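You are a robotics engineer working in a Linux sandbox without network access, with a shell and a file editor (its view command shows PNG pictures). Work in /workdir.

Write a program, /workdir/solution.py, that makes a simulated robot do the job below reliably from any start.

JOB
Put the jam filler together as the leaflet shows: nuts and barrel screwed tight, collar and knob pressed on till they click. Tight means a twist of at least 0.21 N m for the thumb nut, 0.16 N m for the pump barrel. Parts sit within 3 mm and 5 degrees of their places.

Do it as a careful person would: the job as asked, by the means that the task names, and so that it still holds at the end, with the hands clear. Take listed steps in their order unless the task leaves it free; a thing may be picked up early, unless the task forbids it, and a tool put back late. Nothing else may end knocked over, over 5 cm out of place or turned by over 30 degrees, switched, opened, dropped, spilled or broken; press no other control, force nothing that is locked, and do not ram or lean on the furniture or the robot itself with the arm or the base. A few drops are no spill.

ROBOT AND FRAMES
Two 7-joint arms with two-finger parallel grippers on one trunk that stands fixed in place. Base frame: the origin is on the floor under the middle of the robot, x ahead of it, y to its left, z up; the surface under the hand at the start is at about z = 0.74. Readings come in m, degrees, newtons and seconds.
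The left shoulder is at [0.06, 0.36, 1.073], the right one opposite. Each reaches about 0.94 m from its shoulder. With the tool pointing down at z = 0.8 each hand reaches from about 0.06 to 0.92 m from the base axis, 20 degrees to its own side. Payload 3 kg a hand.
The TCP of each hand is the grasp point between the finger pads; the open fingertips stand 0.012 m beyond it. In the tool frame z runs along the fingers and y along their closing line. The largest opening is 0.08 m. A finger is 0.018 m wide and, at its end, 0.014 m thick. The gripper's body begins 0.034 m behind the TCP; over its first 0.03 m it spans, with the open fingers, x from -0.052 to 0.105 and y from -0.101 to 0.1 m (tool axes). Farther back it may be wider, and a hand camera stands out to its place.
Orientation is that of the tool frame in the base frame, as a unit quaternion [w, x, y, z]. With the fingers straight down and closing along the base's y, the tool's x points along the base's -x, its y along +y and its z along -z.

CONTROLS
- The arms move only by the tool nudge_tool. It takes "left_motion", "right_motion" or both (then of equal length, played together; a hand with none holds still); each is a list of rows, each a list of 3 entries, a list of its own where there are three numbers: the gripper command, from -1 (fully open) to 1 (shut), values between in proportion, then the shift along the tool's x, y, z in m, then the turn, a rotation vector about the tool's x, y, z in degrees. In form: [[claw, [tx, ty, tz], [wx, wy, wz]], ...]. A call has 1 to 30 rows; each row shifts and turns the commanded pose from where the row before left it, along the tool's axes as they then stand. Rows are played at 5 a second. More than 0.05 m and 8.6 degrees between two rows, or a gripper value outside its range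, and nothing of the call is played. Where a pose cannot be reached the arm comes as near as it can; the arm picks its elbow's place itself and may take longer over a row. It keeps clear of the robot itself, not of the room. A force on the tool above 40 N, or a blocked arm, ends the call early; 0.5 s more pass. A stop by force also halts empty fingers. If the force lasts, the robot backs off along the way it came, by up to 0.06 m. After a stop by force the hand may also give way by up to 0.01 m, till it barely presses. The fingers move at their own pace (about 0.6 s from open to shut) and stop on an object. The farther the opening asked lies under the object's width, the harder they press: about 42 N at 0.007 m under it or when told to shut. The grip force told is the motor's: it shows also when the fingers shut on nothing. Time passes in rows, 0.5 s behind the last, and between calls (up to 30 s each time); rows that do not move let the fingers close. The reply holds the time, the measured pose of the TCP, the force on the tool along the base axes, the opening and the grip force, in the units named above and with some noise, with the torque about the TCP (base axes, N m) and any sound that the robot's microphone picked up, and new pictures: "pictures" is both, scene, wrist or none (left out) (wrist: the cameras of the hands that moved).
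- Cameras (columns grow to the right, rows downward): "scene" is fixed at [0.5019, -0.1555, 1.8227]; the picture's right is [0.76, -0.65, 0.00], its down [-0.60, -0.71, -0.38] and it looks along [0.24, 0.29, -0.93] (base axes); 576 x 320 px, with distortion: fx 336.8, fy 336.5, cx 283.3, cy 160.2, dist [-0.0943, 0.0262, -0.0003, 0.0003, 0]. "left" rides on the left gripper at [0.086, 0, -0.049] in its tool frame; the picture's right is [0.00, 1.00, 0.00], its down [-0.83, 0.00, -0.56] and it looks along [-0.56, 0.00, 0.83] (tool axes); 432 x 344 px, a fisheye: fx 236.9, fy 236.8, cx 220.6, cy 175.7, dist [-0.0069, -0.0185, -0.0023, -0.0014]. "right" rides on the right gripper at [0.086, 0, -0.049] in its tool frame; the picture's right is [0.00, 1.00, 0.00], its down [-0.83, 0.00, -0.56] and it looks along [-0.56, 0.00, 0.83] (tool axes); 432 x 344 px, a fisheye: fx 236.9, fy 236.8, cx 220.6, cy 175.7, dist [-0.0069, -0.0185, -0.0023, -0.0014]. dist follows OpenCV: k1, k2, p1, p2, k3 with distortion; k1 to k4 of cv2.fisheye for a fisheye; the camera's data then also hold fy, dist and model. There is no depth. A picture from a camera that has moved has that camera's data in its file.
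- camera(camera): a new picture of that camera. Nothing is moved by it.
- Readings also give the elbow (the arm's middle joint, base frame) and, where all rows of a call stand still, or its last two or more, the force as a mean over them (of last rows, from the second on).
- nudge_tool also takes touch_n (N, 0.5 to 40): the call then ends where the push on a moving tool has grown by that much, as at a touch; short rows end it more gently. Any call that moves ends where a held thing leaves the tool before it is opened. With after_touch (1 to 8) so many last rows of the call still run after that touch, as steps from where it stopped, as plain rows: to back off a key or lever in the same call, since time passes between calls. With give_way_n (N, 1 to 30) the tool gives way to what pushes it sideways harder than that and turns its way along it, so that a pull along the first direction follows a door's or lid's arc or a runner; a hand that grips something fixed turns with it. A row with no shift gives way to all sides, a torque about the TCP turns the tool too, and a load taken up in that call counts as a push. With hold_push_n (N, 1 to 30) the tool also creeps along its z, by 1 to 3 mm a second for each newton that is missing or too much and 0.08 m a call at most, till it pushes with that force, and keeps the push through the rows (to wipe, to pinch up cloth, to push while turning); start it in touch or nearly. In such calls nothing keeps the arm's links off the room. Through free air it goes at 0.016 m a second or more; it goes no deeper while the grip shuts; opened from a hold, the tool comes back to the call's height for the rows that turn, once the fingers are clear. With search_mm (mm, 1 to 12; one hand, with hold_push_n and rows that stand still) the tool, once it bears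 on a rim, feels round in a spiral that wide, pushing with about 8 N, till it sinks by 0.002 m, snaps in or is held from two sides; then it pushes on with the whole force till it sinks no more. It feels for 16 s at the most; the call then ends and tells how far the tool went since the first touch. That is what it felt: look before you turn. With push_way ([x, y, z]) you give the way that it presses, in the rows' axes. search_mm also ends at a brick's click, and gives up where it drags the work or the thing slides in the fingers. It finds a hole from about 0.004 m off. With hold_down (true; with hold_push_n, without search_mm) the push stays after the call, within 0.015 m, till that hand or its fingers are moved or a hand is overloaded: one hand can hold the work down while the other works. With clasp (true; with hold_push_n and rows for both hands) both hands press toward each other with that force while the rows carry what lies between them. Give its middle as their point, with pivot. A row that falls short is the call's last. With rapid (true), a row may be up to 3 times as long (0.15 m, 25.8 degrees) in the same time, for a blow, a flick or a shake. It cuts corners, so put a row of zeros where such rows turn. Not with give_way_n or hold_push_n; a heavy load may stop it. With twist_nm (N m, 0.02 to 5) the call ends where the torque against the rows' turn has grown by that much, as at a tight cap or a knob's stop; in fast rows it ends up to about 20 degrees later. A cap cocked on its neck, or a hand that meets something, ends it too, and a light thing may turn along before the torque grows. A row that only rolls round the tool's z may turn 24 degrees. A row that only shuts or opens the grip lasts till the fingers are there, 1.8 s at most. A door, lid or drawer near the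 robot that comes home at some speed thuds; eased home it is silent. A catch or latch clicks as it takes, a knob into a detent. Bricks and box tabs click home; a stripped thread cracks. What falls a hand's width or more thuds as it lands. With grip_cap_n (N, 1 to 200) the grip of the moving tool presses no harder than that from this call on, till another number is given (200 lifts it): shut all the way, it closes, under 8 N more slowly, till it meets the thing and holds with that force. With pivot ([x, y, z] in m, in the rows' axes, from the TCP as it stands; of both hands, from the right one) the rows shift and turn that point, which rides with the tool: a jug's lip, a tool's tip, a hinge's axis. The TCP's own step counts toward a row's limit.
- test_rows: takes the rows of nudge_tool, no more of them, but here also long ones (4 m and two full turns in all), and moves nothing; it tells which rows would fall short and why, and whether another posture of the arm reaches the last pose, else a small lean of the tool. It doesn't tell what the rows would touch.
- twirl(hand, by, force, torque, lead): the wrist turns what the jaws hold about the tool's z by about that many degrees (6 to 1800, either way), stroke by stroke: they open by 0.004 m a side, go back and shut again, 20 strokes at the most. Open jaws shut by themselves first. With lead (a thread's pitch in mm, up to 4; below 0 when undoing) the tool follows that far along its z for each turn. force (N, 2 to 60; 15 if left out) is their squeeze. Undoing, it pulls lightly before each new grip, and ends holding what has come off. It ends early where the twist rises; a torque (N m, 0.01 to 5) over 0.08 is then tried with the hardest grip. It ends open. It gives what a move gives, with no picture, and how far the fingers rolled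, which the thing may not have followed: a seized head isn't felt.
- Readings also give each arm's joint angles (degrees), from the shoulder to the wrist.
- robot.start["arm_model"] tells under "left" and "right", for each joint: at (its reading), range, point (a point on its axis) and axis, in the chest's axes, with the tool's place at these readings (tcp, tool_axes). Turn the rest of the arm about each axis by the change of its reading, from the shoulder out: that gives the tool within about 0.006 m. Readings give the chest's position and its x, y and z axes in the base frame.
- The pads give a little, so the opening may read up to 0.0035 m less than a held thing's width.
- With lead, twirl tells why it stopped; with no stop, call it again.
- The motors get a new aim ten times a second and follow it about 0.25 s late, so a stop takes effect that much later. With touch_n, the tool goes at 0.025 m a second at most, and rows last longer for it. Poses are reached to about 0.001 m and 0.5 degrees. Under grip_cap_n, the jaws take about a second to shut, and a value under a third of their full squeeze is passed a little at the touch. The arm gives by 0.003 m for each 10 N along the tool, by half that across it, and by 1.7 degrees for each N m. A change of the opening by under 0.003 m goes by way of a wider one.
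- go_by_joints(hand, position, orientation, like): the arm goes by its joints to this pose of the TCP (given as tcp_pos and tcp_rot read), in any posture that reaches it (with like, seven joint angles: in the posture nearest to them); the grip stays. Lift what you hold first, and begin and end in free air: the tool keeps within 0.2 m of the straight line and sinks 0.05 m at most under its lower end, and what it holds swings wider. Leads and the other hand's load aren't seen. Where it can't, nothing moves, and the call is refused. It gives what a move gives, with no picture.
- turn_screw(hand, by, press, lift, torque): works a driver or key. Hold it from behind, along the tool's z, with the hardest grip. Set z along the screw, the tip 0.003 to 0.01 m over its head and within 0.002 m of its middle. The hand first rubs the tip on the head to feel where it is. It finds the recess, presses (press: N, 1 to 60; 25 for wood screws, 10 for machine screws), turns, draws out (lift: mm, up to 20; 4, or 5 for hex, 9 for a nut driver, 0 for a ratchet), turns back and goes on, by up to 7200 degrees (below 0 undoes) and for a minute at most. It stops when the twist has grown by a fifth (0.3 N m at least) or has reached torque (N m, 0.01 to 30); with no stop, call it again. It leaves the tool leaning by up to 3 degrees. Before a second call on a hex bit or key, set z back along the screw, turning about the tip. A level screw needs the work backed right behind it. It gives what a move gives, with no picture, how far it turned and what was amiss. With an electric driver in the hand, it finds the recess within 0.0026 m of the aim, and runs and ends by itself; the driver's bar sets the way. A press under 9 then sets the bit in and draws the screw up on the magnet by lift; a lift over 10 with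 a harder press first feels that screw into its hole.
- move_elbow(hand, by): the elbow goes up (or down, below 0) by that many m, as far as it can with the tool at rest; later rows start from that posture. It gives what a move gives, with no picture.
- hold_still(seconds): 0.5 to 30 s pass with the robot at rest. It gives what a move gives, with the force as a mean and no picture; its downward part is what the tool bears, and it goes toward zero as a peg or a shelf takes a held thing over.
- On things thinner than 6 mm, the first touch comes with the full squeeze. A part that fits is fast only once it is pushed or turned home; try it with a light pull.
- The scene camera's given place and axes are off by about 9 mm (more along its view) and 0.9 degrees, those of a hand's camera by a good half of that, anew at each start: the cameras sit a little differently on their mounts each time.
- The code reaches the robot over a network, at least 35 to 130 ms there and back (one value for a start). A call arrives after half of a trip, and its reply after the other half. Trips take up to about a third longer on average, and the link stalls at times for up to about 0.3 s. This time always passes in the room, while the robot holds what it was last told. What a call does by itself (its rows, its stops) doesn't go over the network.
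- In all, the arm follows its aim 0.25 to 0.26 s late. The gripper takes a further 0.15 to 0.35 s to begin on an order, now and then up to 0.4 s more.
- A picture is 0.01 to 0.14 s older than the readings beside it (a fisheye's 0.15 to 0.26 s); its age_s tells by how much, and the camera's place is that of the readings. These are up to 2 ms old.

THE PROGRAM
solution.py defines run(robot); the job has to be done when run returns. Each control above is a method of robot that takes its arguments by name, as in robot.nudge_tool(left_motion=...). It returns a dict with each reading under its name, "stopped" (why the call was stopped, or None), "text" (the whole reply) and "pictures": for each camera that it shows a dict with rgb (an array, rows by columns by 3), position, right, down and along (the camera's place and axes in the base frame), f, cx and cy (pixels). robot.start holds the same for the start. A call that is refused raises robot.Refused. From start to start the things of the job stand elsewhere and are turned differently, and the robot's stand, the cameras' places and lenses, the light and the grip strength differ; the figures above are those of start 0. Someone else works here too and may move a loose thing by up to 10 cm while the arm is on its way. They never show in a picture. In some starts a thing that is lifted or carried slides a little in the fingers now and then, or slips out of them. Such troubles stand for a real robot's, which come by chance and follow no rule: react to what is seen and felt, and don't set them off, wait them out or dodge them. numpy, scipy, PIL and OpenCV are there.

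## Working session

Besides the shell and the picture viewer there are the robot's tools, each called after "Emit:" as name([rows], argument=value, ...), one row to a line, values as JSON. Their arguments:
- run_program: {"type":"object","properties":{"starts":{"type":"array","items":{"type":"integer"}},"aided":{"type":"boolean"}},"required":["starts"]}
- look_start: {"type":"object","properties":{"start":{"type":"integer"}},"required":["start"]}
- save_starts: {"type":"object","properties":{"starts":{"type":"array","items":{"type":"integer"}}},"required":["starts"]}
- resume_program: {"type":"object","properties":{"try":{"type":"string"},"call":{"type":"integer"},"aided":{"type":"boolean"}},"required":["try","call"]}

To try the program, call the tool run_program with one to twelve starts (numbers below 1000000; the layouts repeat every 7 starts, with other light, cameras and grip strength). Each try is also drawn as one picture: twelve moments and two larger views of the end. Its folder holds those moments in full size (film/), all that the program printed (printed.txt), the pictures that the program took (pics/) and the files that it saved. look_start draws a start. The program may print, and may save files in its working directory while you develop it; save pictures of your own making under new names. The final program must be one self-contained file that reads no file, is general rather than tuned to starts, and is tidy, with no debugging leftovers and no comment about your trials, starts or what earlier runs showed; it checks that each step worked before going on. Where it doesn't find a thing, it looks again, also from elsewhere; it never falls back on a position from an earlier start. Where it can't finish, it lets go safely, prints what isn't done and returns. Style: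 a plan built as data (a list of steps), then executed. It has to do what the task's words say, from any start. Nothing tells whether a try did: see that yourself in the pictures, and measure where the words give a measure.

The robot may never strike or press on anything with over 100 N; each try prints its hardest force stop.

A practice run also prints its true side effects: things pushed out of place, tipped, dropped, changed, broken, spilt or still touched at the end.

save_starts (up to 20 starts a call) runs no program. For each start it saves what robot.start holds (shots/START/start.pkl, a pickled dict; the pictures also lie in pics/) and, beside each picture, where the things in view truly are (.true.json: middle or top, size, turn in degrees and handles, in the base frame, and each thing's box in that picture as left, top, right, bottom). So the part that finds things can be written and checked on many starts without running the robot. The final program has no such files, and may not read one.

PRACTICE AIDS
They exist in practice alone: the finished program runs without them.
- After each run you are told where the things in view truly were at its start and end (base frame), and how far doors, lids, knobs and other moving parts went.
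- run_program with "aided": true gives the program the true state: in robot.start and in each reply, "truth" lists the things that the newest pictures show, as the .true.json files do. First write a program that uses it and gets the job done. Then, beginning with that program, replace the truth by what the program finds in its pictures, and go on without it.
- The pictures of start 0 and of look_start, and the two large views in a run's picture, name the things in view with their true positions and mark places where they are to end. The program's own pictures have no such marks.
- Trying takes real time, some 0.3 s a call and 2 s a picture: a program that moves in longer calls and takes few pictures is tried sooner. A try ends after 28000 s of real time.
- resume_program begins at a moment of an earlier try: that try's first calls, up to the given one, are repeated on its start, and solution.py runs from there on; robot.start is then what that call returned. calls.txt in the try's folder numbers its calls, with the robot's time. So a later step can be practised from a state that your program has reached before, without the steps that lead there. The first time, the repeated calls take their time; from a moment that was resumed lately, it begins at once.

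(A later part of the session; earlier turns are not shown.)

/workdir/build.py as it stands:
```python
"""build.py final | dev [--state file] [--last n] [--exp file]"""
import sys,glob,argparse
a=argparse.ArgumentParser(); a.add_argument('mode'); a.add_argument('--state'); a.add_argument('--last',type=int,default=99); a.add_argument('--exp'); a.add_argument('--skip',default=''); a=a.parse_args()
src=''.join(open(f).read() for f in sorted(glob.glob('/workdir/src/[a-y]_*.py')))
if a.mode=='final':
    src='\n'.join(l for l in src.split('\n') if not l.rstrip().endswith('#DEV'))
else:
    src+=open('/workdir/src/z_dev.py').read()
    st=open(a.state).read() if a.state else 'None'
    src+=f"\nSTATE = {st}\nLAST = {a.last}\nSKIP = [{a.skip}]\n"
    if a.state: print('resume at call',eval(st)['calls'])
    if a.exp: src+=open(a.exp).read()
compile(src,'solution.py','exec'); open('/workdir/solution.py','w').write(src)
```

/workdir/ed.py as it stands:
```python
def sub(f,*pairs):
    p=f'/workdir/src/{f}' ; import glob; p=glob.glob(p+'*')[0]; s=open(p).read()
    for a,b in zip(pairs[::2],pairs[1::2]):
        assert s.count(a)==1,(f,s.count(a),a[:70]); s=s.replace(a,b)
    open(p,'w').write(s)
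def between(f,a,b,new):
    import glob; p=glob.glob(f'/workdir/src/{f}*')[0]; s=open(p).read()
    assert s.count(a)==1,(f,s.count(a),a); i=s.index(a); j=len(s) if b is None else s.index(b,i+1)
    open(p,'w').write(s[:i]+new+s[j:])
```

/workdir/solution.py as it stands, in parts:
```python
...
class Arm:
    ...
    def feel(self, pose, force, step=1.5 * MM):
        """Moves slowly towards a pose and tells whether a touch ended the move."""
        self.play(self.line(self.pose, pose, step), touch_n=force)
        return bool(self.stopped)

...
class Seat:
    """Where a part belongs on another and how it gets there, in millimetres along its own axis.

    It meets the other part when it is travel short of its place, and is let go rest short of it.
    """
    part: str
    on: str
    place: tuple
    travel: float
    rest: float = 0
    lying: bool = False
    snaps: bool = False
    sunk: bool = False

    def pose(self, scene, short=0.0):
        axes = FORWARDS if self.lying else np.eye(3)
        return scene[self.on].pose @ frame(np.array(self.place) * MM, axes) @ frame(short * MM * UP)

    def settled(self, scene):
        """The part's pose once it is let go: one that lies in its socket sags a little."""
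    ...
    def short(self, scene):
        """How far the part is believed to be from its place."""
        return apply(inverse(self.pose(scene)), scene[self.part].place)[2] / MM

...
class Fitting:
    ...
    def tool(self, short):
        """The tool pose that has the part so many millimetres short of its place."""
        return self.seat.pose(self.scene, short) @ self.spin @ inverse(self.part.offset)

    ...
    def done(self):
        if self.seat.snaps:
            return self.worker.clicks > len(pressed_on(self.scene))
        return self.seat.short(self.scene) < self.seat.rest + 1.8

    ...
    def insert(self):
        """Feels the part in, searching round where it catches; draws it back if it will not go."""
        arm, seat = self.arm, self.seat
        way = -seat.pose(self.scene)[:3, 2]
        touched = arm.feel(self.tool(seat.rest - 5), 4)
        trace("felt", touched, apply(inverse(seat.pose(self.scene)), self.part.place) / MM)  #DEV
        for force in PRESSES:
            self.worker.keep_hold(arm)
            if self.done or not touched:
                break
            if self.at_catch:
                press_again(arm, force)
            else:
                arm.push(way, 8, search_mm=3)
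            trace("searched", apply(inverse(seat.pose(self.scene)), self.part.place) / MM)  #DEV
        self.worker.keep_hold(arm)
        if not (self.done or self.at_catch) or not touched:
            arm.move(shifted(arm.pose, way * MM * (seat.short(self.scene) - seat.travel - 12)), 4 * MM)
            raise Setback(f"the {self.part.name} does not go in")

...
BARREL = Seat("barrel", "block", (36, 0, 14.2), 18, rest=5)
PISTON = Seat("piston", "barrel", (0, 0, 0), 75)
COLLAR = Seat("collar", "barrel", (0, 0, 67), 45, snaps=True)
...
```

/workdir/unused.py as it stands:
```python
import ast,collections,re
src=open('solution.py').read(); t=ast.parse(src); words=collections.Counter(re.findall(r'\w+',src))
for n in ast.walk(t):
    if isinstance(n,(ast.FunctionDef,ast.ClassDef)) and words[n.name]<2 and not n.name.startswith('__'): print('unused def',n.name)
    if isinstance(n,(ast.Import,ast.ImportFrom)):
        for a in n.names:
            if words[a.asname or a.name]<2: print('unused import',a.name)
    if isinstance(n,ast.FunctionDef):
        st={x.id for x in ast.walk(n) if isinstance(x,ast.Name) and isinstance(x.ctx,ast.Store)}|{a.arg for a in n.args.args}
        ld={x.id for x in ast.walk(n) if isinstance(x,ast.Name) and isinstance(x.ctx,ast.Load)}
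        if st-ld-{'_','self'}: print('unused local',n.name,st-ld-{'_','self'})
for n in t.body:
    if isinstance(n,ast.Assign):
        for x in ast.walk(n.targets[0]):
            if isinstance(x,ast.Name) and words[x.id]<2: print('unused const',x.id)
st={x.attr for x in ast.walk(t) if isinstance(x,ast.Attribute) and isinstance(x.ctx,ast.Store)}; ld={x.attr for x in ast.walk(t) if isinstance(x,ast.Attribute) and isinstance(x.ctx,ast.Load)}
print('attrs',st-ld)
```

```bash
cd /workdir && G='piston|felt|searched|SETBACK|TOUCH|hp' W=165 ./lg 39 149 '=====.10' | sed 's/ J [-0-9 ]*/ /' | head -44
```

```text
1093.2 ===== 10 piston into the barrel
1094.5 choose piston right 0 43.69 -7 30
1115.8 SETBACK the right hand did not arrive (stopped in row 9 (right hand): the held thing left the tool
1115.8 ===== 10 piston into the barrel
1119.2 DROPPED piston [0.8361 0.0129 0.8331]
1143.5 LOST piston 95 [0.8361 0.0129 0.74 ] [([0.881, -0.037, 0.802], -91.0, 0)]
1167.9 CLOSE piston 98 [ 0.8812 -0.0376 0.8016] 0.94
1167.9 LOCATED piston q 0.94 pic 95 [881.5 -37.4 746. ] yaw 138.7 lean [-0. 0.] d err [ 0.5 -0.4 0. ] tyaw -91.0 ttilt 0
1167.9 choose piston right 0 41.917 3 40
1189.2 held piston q 0.84 pic 104 [716.7 143. 887.8] yaw 160.0 lean [-0.3 0.1] d [ 0. -0.9 -0.5] err [-0.2 -0.7 -0.2] tyaw -67.0 ttilt 0
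1204.8 felt False [ 0.422 0.0423 -0.3461]
1209.9 SETBACK the piston does not go in
1209.9 ===== 10 piston into the barrel
1213.3 SETBACK there is no room to put the piston down
1213.3 ===== 10 piston into the barrel
1222.3 held piston q 0.86 pic 106 [717.5 143.5 888.9] yaw 160.5 lean [-0.2 0.1] d [-0.2 0.4 -0.2] err [ 0.6 0.6 -0.1] tyaw -66.0 ttilt 1
1237.0 #486 r 25 {touch_n: 4} [717.1 142.3 894. ] y40.5 t40.2 F 0.4 0.3 0.6 M 0.06 -0.03 -0.01 w 7.6 22.9 TOUCH25
1237.0 felt True [ 1.0672 -0.4107 -0.2497]
1240.7 sound piston q 0.92 pic 107 [718. 143.5 793.8] yaw -65.0 lean [0.2 0.2] d [ 0. -0. 0.1] err [ 0.2 0.2 -0.2] tyaw -66.0 ttilt 0
1240.7 TRUE piston [0.718, 0.143, 0.85] -66.0 0 [0.794, 0.906] [36.4 0.5 70. ]
1284.0 #512 l 5 {touch_n: 4} [717.4 143.5 876.6] y-19.8 t0.6 F 1.0 -0.6 -0.4 M 0.16 -0.05 -0.02 w 35.4 21.8 heard: snap TOUCH4
1284.0 felt True [ 0.1682 0.2266 -0.0898]
1314.3 #533 l 13 {touch_n: 4} [717.3 142.9 919.7] y-19.8 t0.5 F 0.4 0.2 1.1 M -0.08 0.0 -0.02 w 36.3 23.1 heard: snap TOUCH13
1314.3 felt True [ 0.4227 -0.6561 -0.438 ]
1349.4 #557 l 18 {touch_n: 4} [686.7 208.7 825.6] y69.8 t9.6 F 0.3 0.5 0.0 M -0.02 0.02 0.01 w 27.6 22.7 TOUCH17
1349.4 felt True [-0.1604 0.0171 0.2351]
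1386.2 felt [ 1.1313 -0.1098 19.1772]
1431.4 #607 l 19 {touch_n: 4} [672.4 164.3 902.7] y-19.6 t0.4 F 0.1 0.1 -0.5 M -0.05 -0.01 -0.02 w 3.9 22.7 TOUCH18
1431.4 felt True [ 0.9815 -0.1741 0.2738]
1463.1 #630 l 11 {touch_n: 4} [688.5 209.1 933.3] y-19.6 t1.5 F -0.4 -0.5 0.2 M -0.05 -0.06 -0.02 w 22.7 22.7 TOUCH11
1463.1 felt True [0.4105 0.8692 0.3305]
```

```bash
cd /workdir && V=1 W=150 ./lg 39 149 | awk '$1>1189 && $1<1214' | sed 's/ J [-0-9 ]*/ /'; echo; grep -h 'felt False' runs/02[4-9]*/log.txt runs/03*/log.txt | cut -c1-80; echo; grep -h 'held piston' runs/02[4-9]*/log.txt runs/03*/log.txt | sed 's/.*err \[//; s/\].*//' | awk '{printf "%s ", $3}'; echo; grep -h SETBACK runs/02[5-9]*/log.txt runs/03*/log.txt | sed 's/.*SETBACK //; s/(.*//; s/left \|right //' | sort | uniq -c | sort -rn | head -40
```

```text
1189.2 held piston q 0.84 pic 104 [716.7 143. 887.8] yaw 160.0 lean [-0.3 0.1] d [ 0. -0.9 -0.5] err [-0.2 -0.7 -0.2] tyaw -67.0 ttilt 0
1189.2 confirm base q 0.96 pic 103 [680.8 165.3 740. ] yaw -64.6 d [ 0.8 -0.3 0. ] err [ 1.8 -0.7 1.8] tyaw -65.0 ttilt 0
1189.2 confirm base q 0.96 pic 104 [680.5 165.5 740. ] yaw -64.9 d [0.5 0. 0. ] err [ 1.5 -0.5 1.8] tyaw -65.0 ttilt 0
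1190.7 #465 r 1 [717.7 143.4 981.6] y40.5 t40.6 F -0.3 1.2 0.3 M -0.04 -0.01 -0.01 w 7.6 23.2 
1191.5 #466 r 1 [718.4 142.8 972.1] y40.1 t39.9 F -0.1 0.1 -0.6 M 0.02 0.01 -0.04 w 7.6 23.2 
1192.4 #467 r 1 [716.9 143.4 971.9] y40.2 t39.9 F 0.9 -0.8 0.4 M 0.01 0.01 -0.01 w 7.6 23.6 
1199.0 #468 r 30 {touch_n: 4} [717.2 143.5 928.9] y40.2 t39.8 F 0.1 -1.0 -0.6 M -0.04 -0.01 0.0 w 7.6 22.4 
1204.8 #469 r 26 {touch_n: 4} [717.5 143.3 893.7] y40.1 t39.9 F -1.0 0.2 2.6 M -0.05 0.04 0.01 w 7.6 22.8 
1204.8 felt False [ 0.422 0.0423 -0.3461]
1209.9 #470 r 22 [717.6 143.4 978. ] y40.1 t39.8 F 0.1 0.4 -0.1 M -0.01 -0.02 -0.03 w 7.6 22.8 
1209.9 SETBACK the piston does not go in
1209.9 ===== 10 piston into the barrel
1211.0 MARK 10 call 471
1213.3 SETBACK there is no room to put the piston down
1213.3 ===== 10 piston into the barrel

1272.8 felt False [ 0.3477  0.4293 -0.2791]
1204.8 felt False [ 0.422   0.0423 -0.3461]

-0.2 -0.3 -0.3 0. -0.3 -0.1 0. 0.5 -0.7 0.2 -0.3 0.1 -0.2 -1.2 -0.8 -0.1 0.5 0. -0.2 0.1 0.2 -0.4 -0.2 -0.4 -0.8 -0.1 -0. 0.2 -0.3 -0.1 0.1 -0.3 0.1 -0.4 0.1 6.2 5.7 -2.7 0.3 0.3 -0.5 -0.6 0.3 0. 0. -0.8 0.1 -0.5 0. -0.2 -0.1 
     29 the hand did not arrive 
     16 the block has slipped out of the fingers
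     11 the board is out of reach
     11 the block is nowhere to be seen
      9 the block is not where it was
      8 the nut is not where it was
      8 no hand can get at the piston
      6 the nozzle has slipped out of the fingers
      6 the ball has slipped out of the fingers
      5 the nut has slipped out of the fingers
      5 the barrel has slipped out of the fingers
      4 the piston has slipped out of the fingers
      4 the fingers missed the board
      4 no hand can take the nut to its place
      4 no hand can get at the nozzle
      4 a click is missing, so the collar may be loose
      3 the piston does not go in
      3 the fingers met something on their way to the block
      3 the cage has slipped out of the fingers
      2 the lid is not where it was
      2 the hopper has slipped out of the fingers
      2 the collar has slipped out of the fingers
      2 the cage is not where it was
      2 the base is not where it was
      2 no hand can take the hopper to its place
      1 there is no room to put the piston down
      1 the nut does not go in
      1 the lid has slipped out of the fingers
      1 the knob has slipped out of the fingers
      1 the knob does not go in
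      1 the collar is not where it was
      1 the cage does not go in
      1 the ball is not where it was
      1 no hand can take the nozzle to its place
      1 no hand can take the barrel to its place
      1 a click is missing, so the knob may be loose
```

```bash
cd /workdir && for f in runs/039_*/log.txt; do s=${f#*start}; s=${s%/*}; echo "$s L$((s%7)) $(grep -h 'choose barrel right\|aside hopper\|choose hopper\|choose piston\|DROPPED' $f | cut -c8- | sed 's/  */ /g; s/choose //; s/\(\.[0-9][0-9][0-9]\)[0-9]*/\1/g' | tr '\n' ';')"; done | cut -c1-330; for s in 141 147; do G='LOST|LOCATED|DROPPED' W=150 ./lg 39 $s; done; grep -n -A12 '^HAND\|^PALM' src/a_geometry.py | head -30
```

```text
131 L5 barrel right 0 43.87 -7 30;aside hopper [ 0.844 -0.216 0.746 ] [ 0.701 -0.322 0.74 ];hopper right 0 49.766 15 0;piston right 0 39.892 -4 50;piston left 0 45.559 -26 20;hopper right 0 46.764 -1 10;
139 L6 barrel right 0 43.848 -5 30;aside hopper [ 0.848 -0.237 0.746 ] [ 0.673 -0.322 0.74 ];hopper right 0 49.842 2 0;piston right 0 36.988 -2 50;hopper right 0 45.786 -7 10;
140 L0 barrel right 0 45.762 -15 20;aside hopper [ 0.847 -0.233 0.746 ] [ 0.623 -0.322 0.74 ];hopper right 0 49.911 5 0;piston right 0 45.94 4 20;hopper right 0 46.36 -1 10;
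141 L1 barrel right 0 45.715 -14 20;aside hopper [ 0.839 -0.194 0.746 ] [ 0.621 -0.302 0.74 ];hopper right 0 49.906 -2 0;DROPPED barrel [ 0.839 -0.078 0.904 ];barrel right 0 43.682 -16 30;piston right 0 45.839 5 20;hopper right 0 46.213 7 10;
142 L2 barrel right 0 43.809 -11 30;aside hopper [ 0.863 -0.196 0.746 ] [ 0.663 -0.322 0.74 ];hopper right 0 49.386 40 0;piston right 0 43.29 -7 30;hopper right 0 47.309 -7 10;
143 L3 barrel right 0 45.86 -9 20;aside hopper [ 0.844 -0.163 0.746 ] [ 0.841 -0.322 0.74 ];hopper right 0 49.588 27 0;piston right 0 43.895 -5 30;hopper right 0 44.016 -1 10;
144 L4 DROPPED right nut [0.658 0.284 0.850];barrel right 0 44.614 -18 20;aside hopper [ 0.873 -0.233 0.746 ] [ 0.641 -0.252 0.74 ];hopper right 0 49.223 -52 0;piston right 0 43.884 2 30;aside hopper [ 0.640 -0.250 0.74 ] [ 0.621 -0.322 0.74 ];hopper right 0 49.895 6 0;hopper right 0 46.556 -6 10;
145 L5 barrel right 0 43.873 -7 30;aside hopper [ 0.845 -0.216 0.746 ] [ 0.701 -0.322 0.74 ];hopper right 0 49.77 15 0;piston right 0 39.564 -4 50;hopper right 0 47.312 7 10;
146 L6 barrel right 0 43.82 -5 30;aside hopper [ 0.846 -0.236 0.746 ] [ 0.671 -0.322 0.74 ];hopper right 0 49.951 2 0;piston right 0 37.623 -2 50;hopper right 0 46.811 -7 10;
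147 L0 barrel right 0 45.753 -15 20;aside hopper [ 0.847 -0.230 0.746 ] [ 0.621 -0.322 0.74 ];hopper right 0 49.908 5 0;DROPPED barrel [ 0.857 -0.128 0.880];barrel right 0 43.879 -7 30;piston right 0 45.916 5 20;hopper right 0 47.285 -1 10;
148 L1 barrel right 0 45.71 -14 20;aside hopper [ 0.841 -0.193 0.746 ] [ 0.621 -0.302 0.74 ];hopper right 0 49.889 6 0;piston right 0 45.841 5 20;hopper right 0 46.588 -4 10;
149 L2 DROPPED block [0.803 0.357 0.791];barrel right 0 43.787 -11 30;aside hopper [ 0.862 -0.196 0.746 ] [ 0.623 -0.212 0.74 ];hopper right 0 49.325 40 0;piston right 0 43.69 -7 30;DROPPED piston [0.836 0.012 0.833];piston right 0 41.917 3 40;hopper left 0 49.801 -11 0;
 239.9 LOST block 33 [0.8268 0.4704 0.74 ] [([0.802, 0.406, 0.756], -109.0, 0)]
 270.1 LOCATED block q 0.95 pic 33 [810.1 402.2 740. ] yaw -109.9 lean [-0. -0.] d err [-0.3 -0.8 -0.2] tyaw -109.0 ttilt 0
 869.9 DROPPED barrel [ 0.8394 -0.0783 0.904 ]
 885.5 LOST barrel 77 [ 0.8394 -0.0783 0.74 ] [([0.852, -0.098, 0.783], -58.0, 0)]
 910.5 LOCATED barrel q 0.81 pic 77 [852. -98.1 744.7] yaw -145.6 d err [ 0. -0.1 -0.8] tyaw -58.0 ttilt 0
1247.9 LOST ball 112 [ 0.7484 -0.2059 0.74 ] [([0.747, -0.203, 0.759], -87.0, 0)]
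1262.6 LOCATED ball q 0.94 pic 112 [ 744.4 -204.9 752. ] yaw 90.0 d err [-2.6 -1.9 2. ] tyaw -87.0 ttilt 0
 832.7 DROPPED barrel [ 0.8571 -0.1285 0.8804]
 848.4 LOST barrel 79 [ 0.8571 -0.1285 0.74 ] [([0.862, -0.136, 0.783], -98.0, 0)]
 872.5 LOCATED barrel q 0.83 pic 79 [ 862.3 -135.9 744.5] yaw 82.2 d err [ 0.3 0.1 -1. ] tyaw -98.0 ttilt 0
261:HAND = Shape(
262-    Piece(None, [(x * w, y * 101, z) for x in SIDES for y in SIDES for w, z in ((21, -34), (32, -100))]),
263-    box(None, (-52, -20), (-20, 20), (-88, -44)),
264-    lathe(None, (46, -100), (46, -250)),
265-    box(None, (72, 105), (-15, 15), (-68, -36)),
266-    Piece(None, [(x, y * 6, z + dz) for x, z in ((20, -86), (80, -58)) for y in SIDES for dz in (-6, 6)]))
267:PALM = Shape(HAND.pieces[0])
268-
269-
270-@lru_cache(maxsize=None)
271-def fingers(opening):
272-    """Both fingers in the tool frame, at an opening in whole millimetres."""
273-    half, pieces = opening / 2, []
274-    for side in SIDES:
275-        pieces.append(box(None, (-9, 9), (side * half, side * (half + 14)), (-11, 12)))
276-        pieces.append(Piece(None, [(x * w, side * (half + y), z) for x in SIDES for w, y, z in (
277-            (9, 7, -11), (9, 15, -11), (10.5, 4, -36), (10.5, 27, -36), (10.5, 27, -26))]))
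278-    return Shape(*pieces)
279-
```

```bash
cd /workdir && python3 - <<'E'
from ed import *
sub('f_','''    It meets the other part when it is travel short of its place, and is let go rest short of it.
''','''    It meets the other part when it is travel short of its place, and is let go rest short of it,
    or by up to leeway more.
''','''    rest: float = 0
''','''    rest: float = 0
    leeway: float = 1.8
''','self.seat.rest + 1.8','self.seat.rest + self.seat.leeway',
'''        touched = arm.feel(self.tool(seat.rest - 5), 4)
''','''        touched = arm.feel(self.tool(seat.rest - 5), 4) or seat.short(self.scene) > seat.rest - 2
''','''Seat("piston", "barrel", (0, 0, 0), 75)''','''Seat("piston", "barrel", (0, 0, 0), 75, leeway=10)''')
E
python3 build.py final && awk 'length>120' solution.py | head; grep -n 'DEV\|trace(\|tell(\| log(' solution.py | head; python3 unused.py; python3 -c "import solution; print(len(solution.PLAN), solution.PISTON, solution.BALL, solution.LEFT_NOZZLE)"; diff tmp/solution_038.py solution.py; cp solution.py tmp/solution_040.py; rm -rf tmp/src_040; cp -r src tmp/src_040
```

```text
attrs set()
18 Seat(part='piston', on='barrel', place=(0, 0, 0), travel=75, rest=0, leeway=10, lying=False, snaps=False, sunk=False) Seat(part='ball', on='cage', place=(0, 0, 20.3), travel=20, rest=20, leeway=1.8, lying=False, snaps=False, sunk=True) Seat(part='left nozzle', on='block', place=(-45, -24.5, 15.8), travel=18, rest=0, leeway=1.8, lying=True, snaps=False, sunk=False)
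1993c1993,1994
<     It meets the other part when it is travel short of its place, and is let go rest short of it.
---
>     It meets the other part when it is travel short of its place, and is let go rest short of it,
>     or by up to leeway more.
1999a2001
>     leeway: float = 1.8
2055c2057
<         return self.seat.short(self.scene) < self.seat.rest + 1.8
---
>         return self.seat.short(self.scene) < self.seat.rest + self.seat.leeway
2074c2076
<         touched = arm.feel(self.tool(seat.rest - 5), 4)
---
>         touched = arm.feel(self.tool(seat.rest - 5), 4) or seat.short(self.scene) > seat.rest - 2
2256c2258
< PISTON = Seat("piston", "barrel", (0, 0, 0), 75)
---
> PISTON = Seat("piston", "barrel", (0, 0, 0), 75, leeway=10)
```

Emit:
run_program(starts=[150,151,152,153,154,155,156,157,158,159,160,161])

```text
start 150: the program ran to its end; ended at 1350 s after 587 calls; force stops 0; side effects: none; picture: runs/040_start150/film.png
truly, at the start (base frame, m): filler base middle [0.787, 0.187, 0.784], turned -109.0 degrees; pump block middle [0.915, 0.453, 0.756], turned -98.0 degrees; jam nozzle middle [0.758, -0.008, 0.762], turned -91.0 degrees; jam nozzle middle [0.757, -0.078, 0.762], turned -91.0 degrees; valve cage middle [0.799, 0.534, 0.758], turned -86.0 degrees; valve ball middle [0.748, -0.168, 0.759], turned -91.0 degrees; jam hopper middle [0.843, -0.164, 0.796], turned -91.0 degrees; hopper lid middle [0.665, 0.46, 0.757], turned -116.0 degrees; piston middle [0.861, -0.005, 0.802], turned -91.0 degrees; thumb nut middle [0.823, 0.393, 0.747], turned -109.0 degrees; thumb nut middle [0.827, 0.455, 0.747], turned -76.0 degrees; pump barrel middle [0.86, -0.07, 0.783], turned -91.0 degrees; barrel collar middle [0.588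, -0.003, 0.748], turned -99.0 degrees; pump knob middle [0.619, -0.108, 0.755], turned -101.0 degrees
truly, at the end (base frame, m): filler base middle [0.685, 0.187, 0.784], turned -66.0 degrees; pump block middle [0.7, 0.193, 0.796], turned -66.0 degrees; jam nozzle middle [0.625, 0.209, 0.794], turned -66.0 degrees; jam nozzle middle [0.662, 0.127, 0.794], turned -66.0 degrees; jam hopper middle [0.694, 0.23, 0.862], turned -45.0 degrees; hopper lid middle [0.695, 0.23, 0.921], turned -135.0 degrees; piston middle [0.723, 0.164, 0.85], turned -83.0 degrees; thumb nut middle [0.674, 0.272, 0.819], turned -126.0 degrees; thumb nut middle [0.741, 0.122, 0.819], turned -87.0 degrees; pump barrel middle [0.723, 0.164, 0.832], turned -92.0 degrees; barrel collar middle [0.723, 0.164, 0.869], turned -71.0 degrees; pump knob middle [0.723, 0.164, 0.91], turned -86.0 degrees
pump barrel screwed tight: the right hand did not arrive (stopped in row 7 (right hand): the held thing left the tool; the commanded pose is now the measured one)
hopper over the cage: the hopper does not go in
lid onto the hopper: the left hand did not arrive (stopped in row 15 (left hand): the held thing left the tool; the commanded pose is now the measured one)
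the jam filler is put together

start 151: the program ran to its end; ended at 1188 s after 527 calls; force stops 0; side effects: none; picture: runs/040_start151/film.png
truly, at the start (base frame, m): filler base middle [0.77, 0.162, 0.784], turned -68.0 degrees; pump block middle [0.844, 0.432, 0.756], turned -96.0 degrees; jam nozzle middle [0.78, -0.081, 0.762], turned -87.0 degrees; jam nozzle middle [0.783, -0.151, 0.762], turned -87.0 degrees; valve cage middle [0.766, 0.481, 0.758], turned -81.0 degrees; valve ball middle [0.78, -0.241, 0.759], turned -87.0 degrees; jam hopper middle [0.875, -0.232, 0.796], turned -87.0 degrees; hopper lid middle [0.672, 0.455, 0.757], turned -98.0 degrees; piston middle [0.882, -0.071, 0.802], turned -87.0 degrees; thumb nut middle [0.752, 0.335, 0.747], turned -84.0 degrees; thumb nut middle [0.642, 0.338, 0.747], turned -87.0 degrees; pump barrel middle [0.885, -0.136, 0.783], turned -87.0 degrees; barrel collar middle [0.658, -0.038, 0.748], turned -110.0 degrees; pump knob middle [0.648, -0.114, 0.755], turned -119.0 degrees; draining board middle [0.832, -0.164, 0.752], turned -87.0 degrees
truly, at the end (base frame, m): filler base middle [0.674, 0.176, 0.784], turned -76.0 degrees; pump block middle [0.689, 0.18, 0.796], turned -76.0 degrees; jam nozzle middle [0.619, 0.208, 0.794], turned -76.0 degrees; jam nozzle middle [0.641, 0.121, 0.794], turned -75.0 degrees; jam hopper middle [0.69, 0.217, 0.862], turned -84.0 degrees; hopper lid middle [0.69, 0.217, 0.921], turned -124.0 degrees; piston middle [0.707, 0.147, 0.85], turned -61.0 degrees; thumb nut middle [0.678, 0.261, 0.819], turned -126.0 degrees; thumb nut middle [0.718, 0.102, 0.819], turned -102.0 degrees; pump barrel middle [0.707, 0.147, 0.832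], turned -67.0 degrees; barrel collar middle [0.707, 0.147, 0.869], turned -92.0 degrees; pump knob middle [0.707, 0.147, 0.91], turned -50.0 degrees
the jam filler is put together

start 152: the program ran to its end; ended at 1341 s after 578 calls; force stops 0; side effects: none; picture: runs/040_start152/film.png
truly, at the start (base frame, m): filler base middle [0.832, 0.165, 0.784], turned -93.0 degrees; pump block middle [0.916, 0.458, 0.756], turned -89.0 degrees; jam nozzle middle [0.824, -0.04, 0.762], turned -112.0 degrees; jam nozzle middle [0.798, -0.104, 0.762], turned -112.0 degrees; valve cage middle [0.647, 0.508, 0.758], turned -123.0 degrees; valve ball middle [0.757, -0.185, 0.759], turned -112.0 degrees; jam hopper middle [0.847, -0.216, 0.796], turned -112.0 degrees; hopper lid middle [0.663, 0.402, 0.757], turned -98.0 degrees; piston middle [0.921, -0.074, 0.802], turned -112.0 degrees; thumb nut middle [0.691, 0.272, 0.747], turned -70.0 degrees; thumb nut middle [0.804, 0.485, 0.747], turned -97.0 degrees; pump barrel middle [0.897, -0.134, 0.783], turned -112.0 degrees; barrel collar middle [0.648, 0.027, 0.748], turned -77.0 degrees; pump knob middle [0.625, -0.101, 0.755], turned -114.0 degrees; draining board middle [0.836, -0.136, 0.752], turned -112.0 degrees
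truly, at the end (base frame, m): filler base middle [0.685, 0.17, 0.784], turned -67.0 degrees; pump block middle [0.699, 0.177, 0.796], turned -67.0 degrees; jam nozzle middle [0.625, 0.194, 0.794], turned -67.0 degrees; jam nozzle middle [0.659, 0.112, 0.794], turned -68.0 degrees; jam hopper middle [0.694, 0.213, 0.862], turned -117.0 degrees; hopper lid middle [0.694, 0.213, 0.921], turned -113.0 degrees; piston middle [0.721, 0.147, 0.85], turned -91.0 degrees; thumb nut middle [0.74, 0.104, 0.819], turned -116.0 degrees; thumb nut middle [0.675, 0.255, 0.819], turned -136.0 degrees; pump barrel middle [0.721, 0.147, 0.832], turned -96.0 degrees; barrel collar middle [0.721, 0.147, 0.869], turned -68.0 degrees; pump knob middle [0.721, 0.147, 0.91], turned -94.0 degrees
the jam filler is put together

start 153: the program ran to its end; ended at 1411 s after 576 calls; force stops 0; side effects: none; picture: runs/040_start153/film.png
truly, at the start (base frame, m): filler base middle [0.761, 0.171, 0.784], turned -66.0 degrees; pump block middle [0.861, 0.43, 0.756], turned -91.0 degrees; jam nozzle middle [0.841, -0.059, 0.762], turned -117.0 degrees; jam nozzle middle [0.809, -0.122, 0.762], turned -117.0 degrees; valve cage middle [0.772, 0.516, 0.758], turned -57.0 degrees; valve ball middle [0.762, -0.199, 0.759], turned -117.0 degrees; jam hopper middle [0.85, -0.237, 0.796], turned -117.0 degrees; hopper lid middle [0.664, 0.432, 0.757], turned -59.0 degrees; piston middle [0.935, -0.101, 0.802], turned -117.0 degrees; thumb nut middle [0.783, 0.364, 0.747], turned -122.0 degrees; thumb nut middle [0.781, 0.441, 0.747], turned -85.0 degrees; pump barrel middle [0.906, -0.159, 0.783], turned -117.0 degrees; barrel collar middle [0.609, 0.0, 0.748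], turned -83.0 degrees; pump knob middle [0.622, -0.141, 0.755], turned -71.0 degrees
truly, at the end (base frame, m): filler base middle [0.674, 0.177, 0.784], turned -75.0 degrees; pump block middle [0.689, 0.18, 0.796], turned -74.0 degrees; jam nozzle middle [0.618, 0.207, 0.794], turned -74.0 degrees; jam nozzle middle [0.642, 0.121, 0.794], turned -75.0 degrees; jam hopper middle [0.688, 0.218, 0.862], turned -53.0 degrees; hopper lid middle [0.689, 0.218, 0.921], turned -81.0 degrees; piston middle [0.707, 0.148, 0.85], turned -69.0 degrees; thumb nut middle [0.719, 0.104, 0.819], turned -155.0 degrees; thumb nut middle [0.676, 0.263, 0.819], turned -139.0 degrees; pump barrel middle [0.707, 0.148, 0.832], turned -87.0 degrees; barrel collar middle [0.707, 0.148, 0.869], turned -52.0 degrees; pump knob middle [0.707, 0.148, 0.91], turned -45.0 degrees
right thumb nut screwed tight: the right nut is not where it was
the jam filler is put together

start 154: the program ran to its end; ended at 1355 s after 595 calls; force stops 0; side effects: none; picture: runs/040_start154/film.png
truly, at the start (base frame, m): filler base middle [0.794, 0.173, 0.784], turned -75.0 degrees; pump block middle [0.916, 0.46, 0.756], turned -106.0 degrees; jam nozzle middle [0.758, -0.077, 0.762], turned -89.0 degrees; jam nozzle middle [0.759, -0.147, 0.762], turned -89.0 degrees; valve cage middle [0.774, 0.525, 0.758], turned -105.0 degrees; valve ball middle [0.754, -0.237, 0.759], turned -89.0 degrees; jam hopper middle [0.849, -0.23, 0.796], turned -89.0 degrees; hopper lid middle [0.679, 0.439, 0.757], turned -79.0 degrees; piston middle [0.861, -0.07, 0.802], turned -89.0 degrees; thumb nut middle [0.647, 0.26, 0.747], turned -58.0 degrees; thumb nut middle [0.741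, 0.343, 0.747], turned -86.0 degrees; pump barrel middle [0.862, -0.135, 0.783], turned -89.0 degrees; barrel collar middle [0.611, 0.09, 0.748], turned -74.0 degrees; pump knob middle [0.658, -0.091, 0.755], turned -86.0 degrees
truly, at the end (base frame, m): filler base middle [0.678, 0.169, 0.784], turned -66.0 degrees; pump block middle [0.692, 0.176, 0.796], turned -66.0 degrees; jam nozzle middle [0.618, 0.191, 0.794], turned -65.0 degrees; jam nozzle middle [0.655, 0.109, 0.794], turned -65.0 degrees; jam hopper middle [0.687, 0.213, 0.862], turned -16.0 degrees; hopper lid middle [0.686, 0.212, 0.921], turned -106.0 degrees; piston middle [0.715, 0.147, 0.85], turned -68.0 degrees; thumb nut middle [0.734, 0.105, 0.819], turned -65.0 degrees; thumb nut middle [0.667, 0.254, 0.819], turned -116.0 degrees; pump barrel middle [0.715, 0.147, 0.832], turned -73.0 degrees; barrel collar middle [0.715, 0.147, 0.869], turned -66.0 degrees; pump knob middle [0.715, 0.147, 0.91], turned -70.0 degrees
block onto the studs: the block is not where it was
block onto the studs: the left hand did not arrive (stopped in row 1 (left hand): the held thing left the tool; the commanded pose is now the measured one)
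the jam filler is put together

start 155: the program ran to its end; ended at 1296 s after 563 calls; force stops 0; side effects: none; picture: runs/040_start155/film.png
truly, at the start (base frame, m): filler base middle [0.757, 0.166, 0.784], turned -62.0 degrees; pump block middle [0.87, 0.479, 0.756], turned -108.0 degrees; jam nozzle middle [0.747, -0.043, 0.762], turned -87.0 degrees; jam nozzle middle [0.75, -0.113, 0.762], turned -87.0 degrees; valve cage middle [0.775, 0.49, 0.758], turned -79.0 degrees; valve ball middle [0.747, -0.203, 0.759], turned -87.0 degrees; jam hopper middle [0.842, -0.194, 0.796], turned -87.0 degrees; hopper lid middle [0.672, 0.452, 0.757], turned -77.0 degrees; piston middle [0.85, -0.033, 0.802], turned -87.0 degrees; thumb nut middle [0.7, 0.338, 0.747], turned -94.0 degrees; thumb nut middle [0.877, 0.343, 0.747], turned -88.0 degrees; pump barrel middle [0.853, -0.098, 0.783], turned -87.0 degrees; barrel collar middle [0.586, 0.006, 0.748], turned -89.0 degrees; pump knob middle [0.64, -0.087, 0.755], turned -95.0 degrees; draining board middle [0.799, -0.126, 0.752], turned -87.0 degrees
truly, at the end (base frame, m): filler base middle [0.675, 0.174, 0.784], turned -73.0 degrees; pump block middle [0.691, 0.179, 0.796], turned -73.0 degrees; jam nozzle middle [0.619, 0.205, 0.794], turned -73.0 degrees; jam nozzle middle [0.645, 0.118, 0.794], turned -73.0 degrees; jam hopper middle [0.689, 0.215, 0.862], turned -87.0 degrees; hopper lid middle [0.69, 0.215, 0.921], turned -95.0 degrees; piston middle [0.71, 0.147, 0.85], turned -73.0 degrees; thumb nut middle [0.724, 0.103, 0.819], turned -170.0 degrees; thumb nut middle [0.675, 0.26, 0.819], turned -122.0 degrees; pump barrel middle [0.71, 0.147, 0.832], turned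 -83.0 degrees; barrel collar middle [0.71, 0.147, 0.869], turned -56.0 degrees; pump knob middle [0.71, 0.147, 0.91], turned -70.0 degrees
hopper over the cage: the hopper is not where it was
the jam filler is put together

start 156: the program ran to its end; ended at 1173 s after 518 calls; force stops 0; side effects: none; picture: runs/040_start156/film.png
truly, at the start (base frame, m): filler base middle [0.812, 0.155, 0.784], turned -109.0 degrees; pump block middle [0.844, 0.427, 0.756], turned -86.0 degrees; jam nozzle middle [0.778, -0.04, 0.762], turned -91.0 degrees; jam nozzle middle [0.776, -0.11, 0.762], turned -91.0 degrees; valve cage middle [0.765, 0.549, 0.758], turned -114.0 degrees; valve ball middle [0.767, -0.199, 0.759], turned -91.0 degrees; jam hopper middle [0.862, -0.196, 0.796], turned -91.0 degrees; hopper lid middle [0.662, 0.45, 0.757], turned -80.0 degrees; piston middle [0.881, -0.037, 0.802], turned -91.0 degrees; thumb nut middle [0.658, 0.296, 0.747], turned -105.0 degrees; thumb nut middle [0.761, 0.354, 0.747], turned -88.0 degrees; pump barrel middle [0.879, -0.102, 0.783], turned -91.0 degrees; barrel collar middle [0.604, 0.034, 0.748], turned -82.0 degrees; pump knob middle [0.671, -0.103, 0.755], turned -75.0 degrees; draining board middle [0.824, -0.126, 0.752], turned -91.0 degrees
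truly, at the end (base frame, m): filler base middle [0.677, 0.166, 0.784], turned -66.0 degrees; pump block middle [0.693, 0.172, 0.796], turned -67.0 degrees; jam nozzle middle [0.618, 0.189, 0.794], turned -67.0 degrees; jam nozzle middle [0.654, 0.107, 0.794], turned -67.0 degrees; jam hopper middle [0.687, 0.209, 0.862], turned -2.0 degrees; hopper lid middle [0.688, 0.208, 0.921], turned -89.0 degrees; piston middle [0.715, 0.143, 0.85], turned -82.0 degrees; thumb nut middle [0.668, 0.251, 0.819], turned -117.0 degrees; thumb nut middle [0.733, 0.101, 0.819], turned -141.0 degrees; pump barrel middle [0.716, 0.143, 0.832], turned -85.0 degrees; barrel collar middle [0.716, 0.143, 0.869], turned -30.0 degrees; pump knob middle [0.715, 0.143, 0.91], turned -124.0 degrees
the jam filler is put together

start 157: the program ran to its end; ended at 1332 s after 580 calls; force stops 0; side effects: none; picture: runs/040_start157/film.png
truly, at the start (base frame, m): filler base middle [0.787, 0.187, 0.784], turned -109.0 degrees; pump block middle [0.915, 0.453, 0.756], turned -98.0 degrees; jam nozzle middle [0.758, -0.008, 0.762], turned -91.0 degrees; jam nozzle middle [0.757, -0.078, 0.762], turned -91.0 degrees; valve cage middle [0.799, 0.534, 0.758], turned -86.0 degrees; valve ball middle [0.748, -0.168, 0.759], turned -91.0 degrees; jam hopper middle [0.843, -0.164, 0.796], turned -91.0 degrees; hopper lid middle [0.665, 0.46, 0.757], turned -116.0 degrees; piston middle [0.861, -0.005, 0.802], turned -91.0 degrees; thumb nut middle [0.823, 0.393, 0.747], turned -109.0 degrees; thumb nut middle [0.827, 0.455, 0.747], turned -76.0 degrees; pump barrel middle [0.86, -0.07, 0.783], turned -91.0 degrees; barrel collar middle [0.588, -0.003, 0.748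], turned -99.0 degrees; pump knob middle [0.619, -0.108, 0.755], turned -101.0 degrees; draining board middle [0.804, -0.094, 0.752], turned -91.0 degrees
truly, at the end (base frame, m): filler base middle [0.687, 0.189, 0.784], turned -67.0 degrees; pump block middle [0.701, 0.196, 0.796], turned -66.0 degrees; jam nozzle middle [0.626, 0.212, 0.794], turned -66.0 degrees; jam nozzle middle [0.662, 0.13, 0.794], turned -67.0 degrees; jam hopper middle [0.696, 0.233, 0.862], turned 5.0 degrees; hopper lid middle [0.695, 0.233, 0.921], turned -133.0 degrees; piston middle [0.723, 0.167, 0.85], turned -84.0 degrees; thumb nut middle [0.742, 0.124, 0.819], turned -155.0 degrees; thumb nut middle [0.677, 0.275, 0.819], turned -89.0 degrees; pump barrel middle [0.724, 0.167, 0.832], turned -62.0 degrees; barrel collar middle [0.724, 0.167, 0.869], turned -100.0 degrees; pump knob middle [0.723, 0.167, 0.91], turned -87.0 degrees
pump barrel screwed tight: the hopper has slipped out of the fingers
lid onto the hopper: the left hand did not arrive (stopped in row 14 (left hand): the held thing left the tool; the commanded pose is now the measured one)
the jam filler is put together

start 158: the program ran to its end; ended at 1305 s after 523 calls; force stops 0; side effects: none; picture: runs/040_start158/film.png
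truly, at the start (base frame, m): filler base middle [0.77, 0.162, 0.784], turned -68.0 degrees; pump block middle [0.844, 0.432, 0.756], turned -96.0 degrees; jam nozzle middle [0.78, -0.081, 0.762], turned -87.0 degrees; jam nozzle middle [0.783, -0.151, 0.762], turned -87.0 degrees; valve cage middle [0.766, 0.481, 0.758], turned -81.0 degrees; valve ball middle [0.78, -0.241, 0.759], turned -87.0 degrees; jam hopper middle [0.875, -0.232, 0.796], turned -87.0 degrees; hopper lid middle [0.672, 0.455, 0.757], turned -98.0 degrees; piston middle [0.882, -0.071, 0.802], turned -87.0 degrees; thumb nut middle [0.752, 0.335, 0.747], turned -84.0 degrees; thumb nut middle [0.642, 0.338, 0.747], turned -87.0 degrees; pump barrel middle [0.885, -0.136, 0.783], turned -87.0 degrees; barrel collar middle [0.658, -0.038, 0.748], turned -110.0 degrees; pump knob middle [0.648, -0.114, 0.755], turned -119.0 degrees
truly, at the end (base frame, m): filler base middle [0.669, 0.175, 0.784], turned -76.0 degrees; pump block middle [0.684, 0.179, 0.796], turned -76.0 degrees; jam nozzle middle [0.614, 0.208, 0.794], turned -76.0 degrees; jam nozzle middle [0.635, 0.121, 0.794], turned -76.0 degrees; jam hopper middle [0.685, 0.217, 0.862], turned -63.0 degrees; hopper lid middle [0.685, 0.216, 0.921], turned -121.0 degrees; piston middle [0.702, 0.147, 0.85], turned -63.0 degrees; thumb nut middle [0.673, 0.26, 0.819], turned -136.0 degrees; thumb nut middle [0.713, 0.101, 0.819], turned -60.0 degrees; pump barrel middle [0.702, 0.147, 0.832], turned -75.0 degrees; barrel collar middle [0.702, 0.147, 0.869], turned -98.0 degrees; pump knob middle [0.702, 0.147, 0.91], turned -81.0 degrees
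the jam filler is put together

start 159: the program ran to its end; ended at 1366 s after 573 calls; force stops 0; side effects: none; picture: runs/040_start159/film.png
truly, at the start (base frame, m): filler base middle [0.832, 0.165, 0.784], turned -93.0 degrees; pump block middle [0.916, 0.458, 0.756], turned -89.0 degrees; jam nozzle middle [0.824, -0.04, 0.762], turned -112.0 degrees; jam nozzle middle [0.798, -0.104, 0.762], turned -112.0 degrees; valve cage middle [0.647, 0.508, 0.758], turned -123.0 degrees; valve ball middle [0.757, -0.185, 0.759], turned -112.0 degrees; jam hopper middle [0.847, -0.216, 0.796], turned -112.0 degrees; hopper lid middle [0.663, 0.402, 0.757], turned -98.0 degrees; piston middle [0.921, -0.074, 0.802], turned -112.0 degrees; thumb nut middle [0.691, 0.272, 0.747], turned -70.0 degrees; thumb nut middle [0.804, 0.485, 0.747], turned -97.0 degrees; pump barrel middle [0.897, -0.134, 0.783], turned -112.0 degrees; barrel collar middle [0.648, 0.027, 0.748], turned -77.0 degrees; pump knob middle [0.625, -0.101, 0.755], turned -114.0 degrees; draining board middle [0.836, -0.136, 0.752], turned -112.0 degrees
truly, at the end (base frame, m): filler base middle [0.679, 0.168, 0.784], turned -67.0 degrees; pump block middle [0.694, 0.175, 0.796], turned -67.0 degrees; jam nozzle middle [0.619, 0.193, 0.794], turned -67.0 degrees; jam nozzle middle [0.654, 0.11, 0.794], turned -68.0 degrees; jam hopper middle [0.688, 0.213, 0.862], turned -3.0 degrees; hopper lid middle [0.689, 0.212, 0.921], turned -111.0 degrees; piston middle [0.716, 0.145, 0.85], turned -98.0 degrees; thumb nut middle [0.734, 0.102, 0.819], turned -118.0 degrees; thumb nut middle [0.67, 0.254, 0.819], turned -132.0 degrees; pump barrel middle [0.716, 0.145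, 0.832], turned -73.0 degrees; barrel collar middle [0.716, 0.145, 0.869], turned -71.0 degrees; pump knob middle [0.716, 0.145, 0.91], turned -98.0 degrees
the jam filler is put together

start 160: the program ran to its end; ended at 1216 s after 542 calls; force stops 0; side effects: none; picture: runs/040_start160/film.png
truly, at the start (base frame, m): filler base middle [0.761, 0.171, 0.784], turned -66.0 degrees; pump block middle [0.861, 0.43, 0.756], turned -91.0 degrees; jam nozzle middle [0.841, -0.059, 0.762], turned -117.0 degrees; jam nozzle middle [0.809, -0.122, 0.762], turned -117.0 degrees; valve cage middle [0.772, 0.516, 0.758], turned -57.0 degrees; valve ball middle [0.762, -0.199, 0.759], turned -117.0 degrees; jam hopper middle [0.85, -0.237, 0.796], turned -117.0 degrees; hopper lid middle [0.664, 0.432, 0.757], turned -59.0 degrees; piston middle [0.935, -0.101, 0.802], turned -117.0 degrees; thumb nut middle [0.783, 0.364, 0.747], turned -122.0 degrees; thumb nut middle [0.781, 0.441, 0.747], turned -85.0 degrees; pump barrel middle [0.906, -0.159, 0.783], turned -117.0 degrees; barrel collar middle [0.609, 0.0, 0.748], turned -83.0 degrees; pump knob middle [0.622, -0.141, 0.755], turned -71.0 degrees; draining board middle [0.845, -0.157, 0.752], turned -117.0 degrees
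truly, at the end (base frame, m): filler base middle [0.674, 0.176, 0.784], turned -75.0 degrees; pump block middle [0.69, 0.18, 0.796], turned -75.0 degrees; jam nozzle middle [0.618, 0.207, 0.794], turned -75.0 degrees; jam nozzle middle [0.642, 0.12, 0.794], turned -75.0 degrees; jam hopper middle [0.689, 0.216, 0.862], turned -48.0 degrees; hopper lid middle [0.689, 0.217, 0.921], turned -81.0 degrees; piston middle [0.707, 0.148, 0.85], turned -91.0 degrees; thumb nut middle [0.719, 0.103, 0.819], turned -164.0 degrees; thumb nut middle [0.677, 0.261, 0.819], turned -130.0 degrees; pump barrel middle [0.708, 0.147, 0.832], turned -86.0 degrees; barrel collar middle [0.708, 0.147, 0.869], turned -62.0 degrees; pump knob middle [0.707, 0.148, 0.91], turned -48.0 degrees
the jam filler is put together

start 161: the program ran to its end; ended at 322 s after 215 calls; force stops 0; side effects: none; picture: runs/040_start161/film.png
truly, at the start (base frame, m): filler base middle [0.794, 0.173, 0.784], turned -75.0 degrees; pump block middle [0.916, 0.46, 0.756], turned -106.0 degrees; jam nozzle middle [0.758, -0.077, 0.762], turned -89.0 degrees; jam nozzle middle [0.759, -0.147, 0.762], turned -89.0 degrees; valve cage middle [0.774, 0.525, 0.758], turned -105.0 degrees; valve ball middle [0.754, -0.237, 0.759], turned -89.0 degrees; jam hopper middle [0.849, -0.23, 0.796], turned -89.0 degrees; hopper lid middle [0.679, 0.439, 0.757], turned -79.0 degrees; piston middle [0.861, -0.07, 0.802], turned -89.0 degrees; thumb nut middle [0.647, 0.26, 0.747], turned -58.0 degrees; thumb nut middle [0.741, 0.343, 0.747], turned -86.0 degrees; pump barrel middle [0.862, -0.135, 0.783], turned -89.0 degrees; barrel collar middle [0.611, 0.09, 0.748], turned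 -74.0 degrees; pump knob middle [0.658, -0.091, 0.755], turned -86.0 degrees; draining board middle [0.808, -0.161, 0.752], turned -89.0 degrees
truly, at the end (base frame, m): filler base middle [0.679, 0.168, 0.784], turned -66.0 degrees; pump block middle [0.964, 0.542, 0.756], turned -104.0 degrees; jam nozzle middle [0.758, -0.077, 0.762], turned -89.0 degrees; jam nozzle middle [0.759, -0.147, 0.762], turned -89.0 degrees; valve cage middle [0.774, 0.525, 0.758], turned -105.0 degrees; valve ball middle [0.754, -0.237, 0.759], turned -89.0 degrees; jam hopper middle [0.849, -0.23, 0.796], turned -89.0 degrees; hopper lid middle [0.633, 0.549, 0.757], turned -73.0 degrees; piston middle [0.861, -0.07, 0.802], turned -89.0 degrees; thumb nut middle [0.61, 0.341, 0.747], turned -39.0 degrees; thumb nut middle [0.741, 0.343, 0.747], turned -86.0 degrees; pump barrel middle [0.862, -0.135, 0.783], turned -89.0 degrees; barrel collar middle [0.598, -0.031, 0.748], turned -82.0 degrees; pump knob middle [0.658, -0.091, 0.755], turned -86.0 degrees
block onto the studs: the block is not where it was
block onto the studs: no hand can get at the block
block onto the studs: no hand can get at the block
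block onto the studs: no hand can get at the block
block onto the studs: no hand can get at the block
block onto the studs: no hand can get at the block
block onto the studs: no hand can get at the block
block onto the studs: no hand can get at the block
leaving: there is no clear way for the hand
not done: block onto the studs; left thumb nut screwed tight; right thumb nut screwed tight; left nozzle into its socket; right nozzle into its socket; pump barrel screwed tight; draw the piston within reach; piston into the barrel; collar pressed onto the barrel; knob pressed onto the rod; valve cage into the blue ring; valve ball into the cage; hopper over the cage; lid onto the hopper; look the filler over
```

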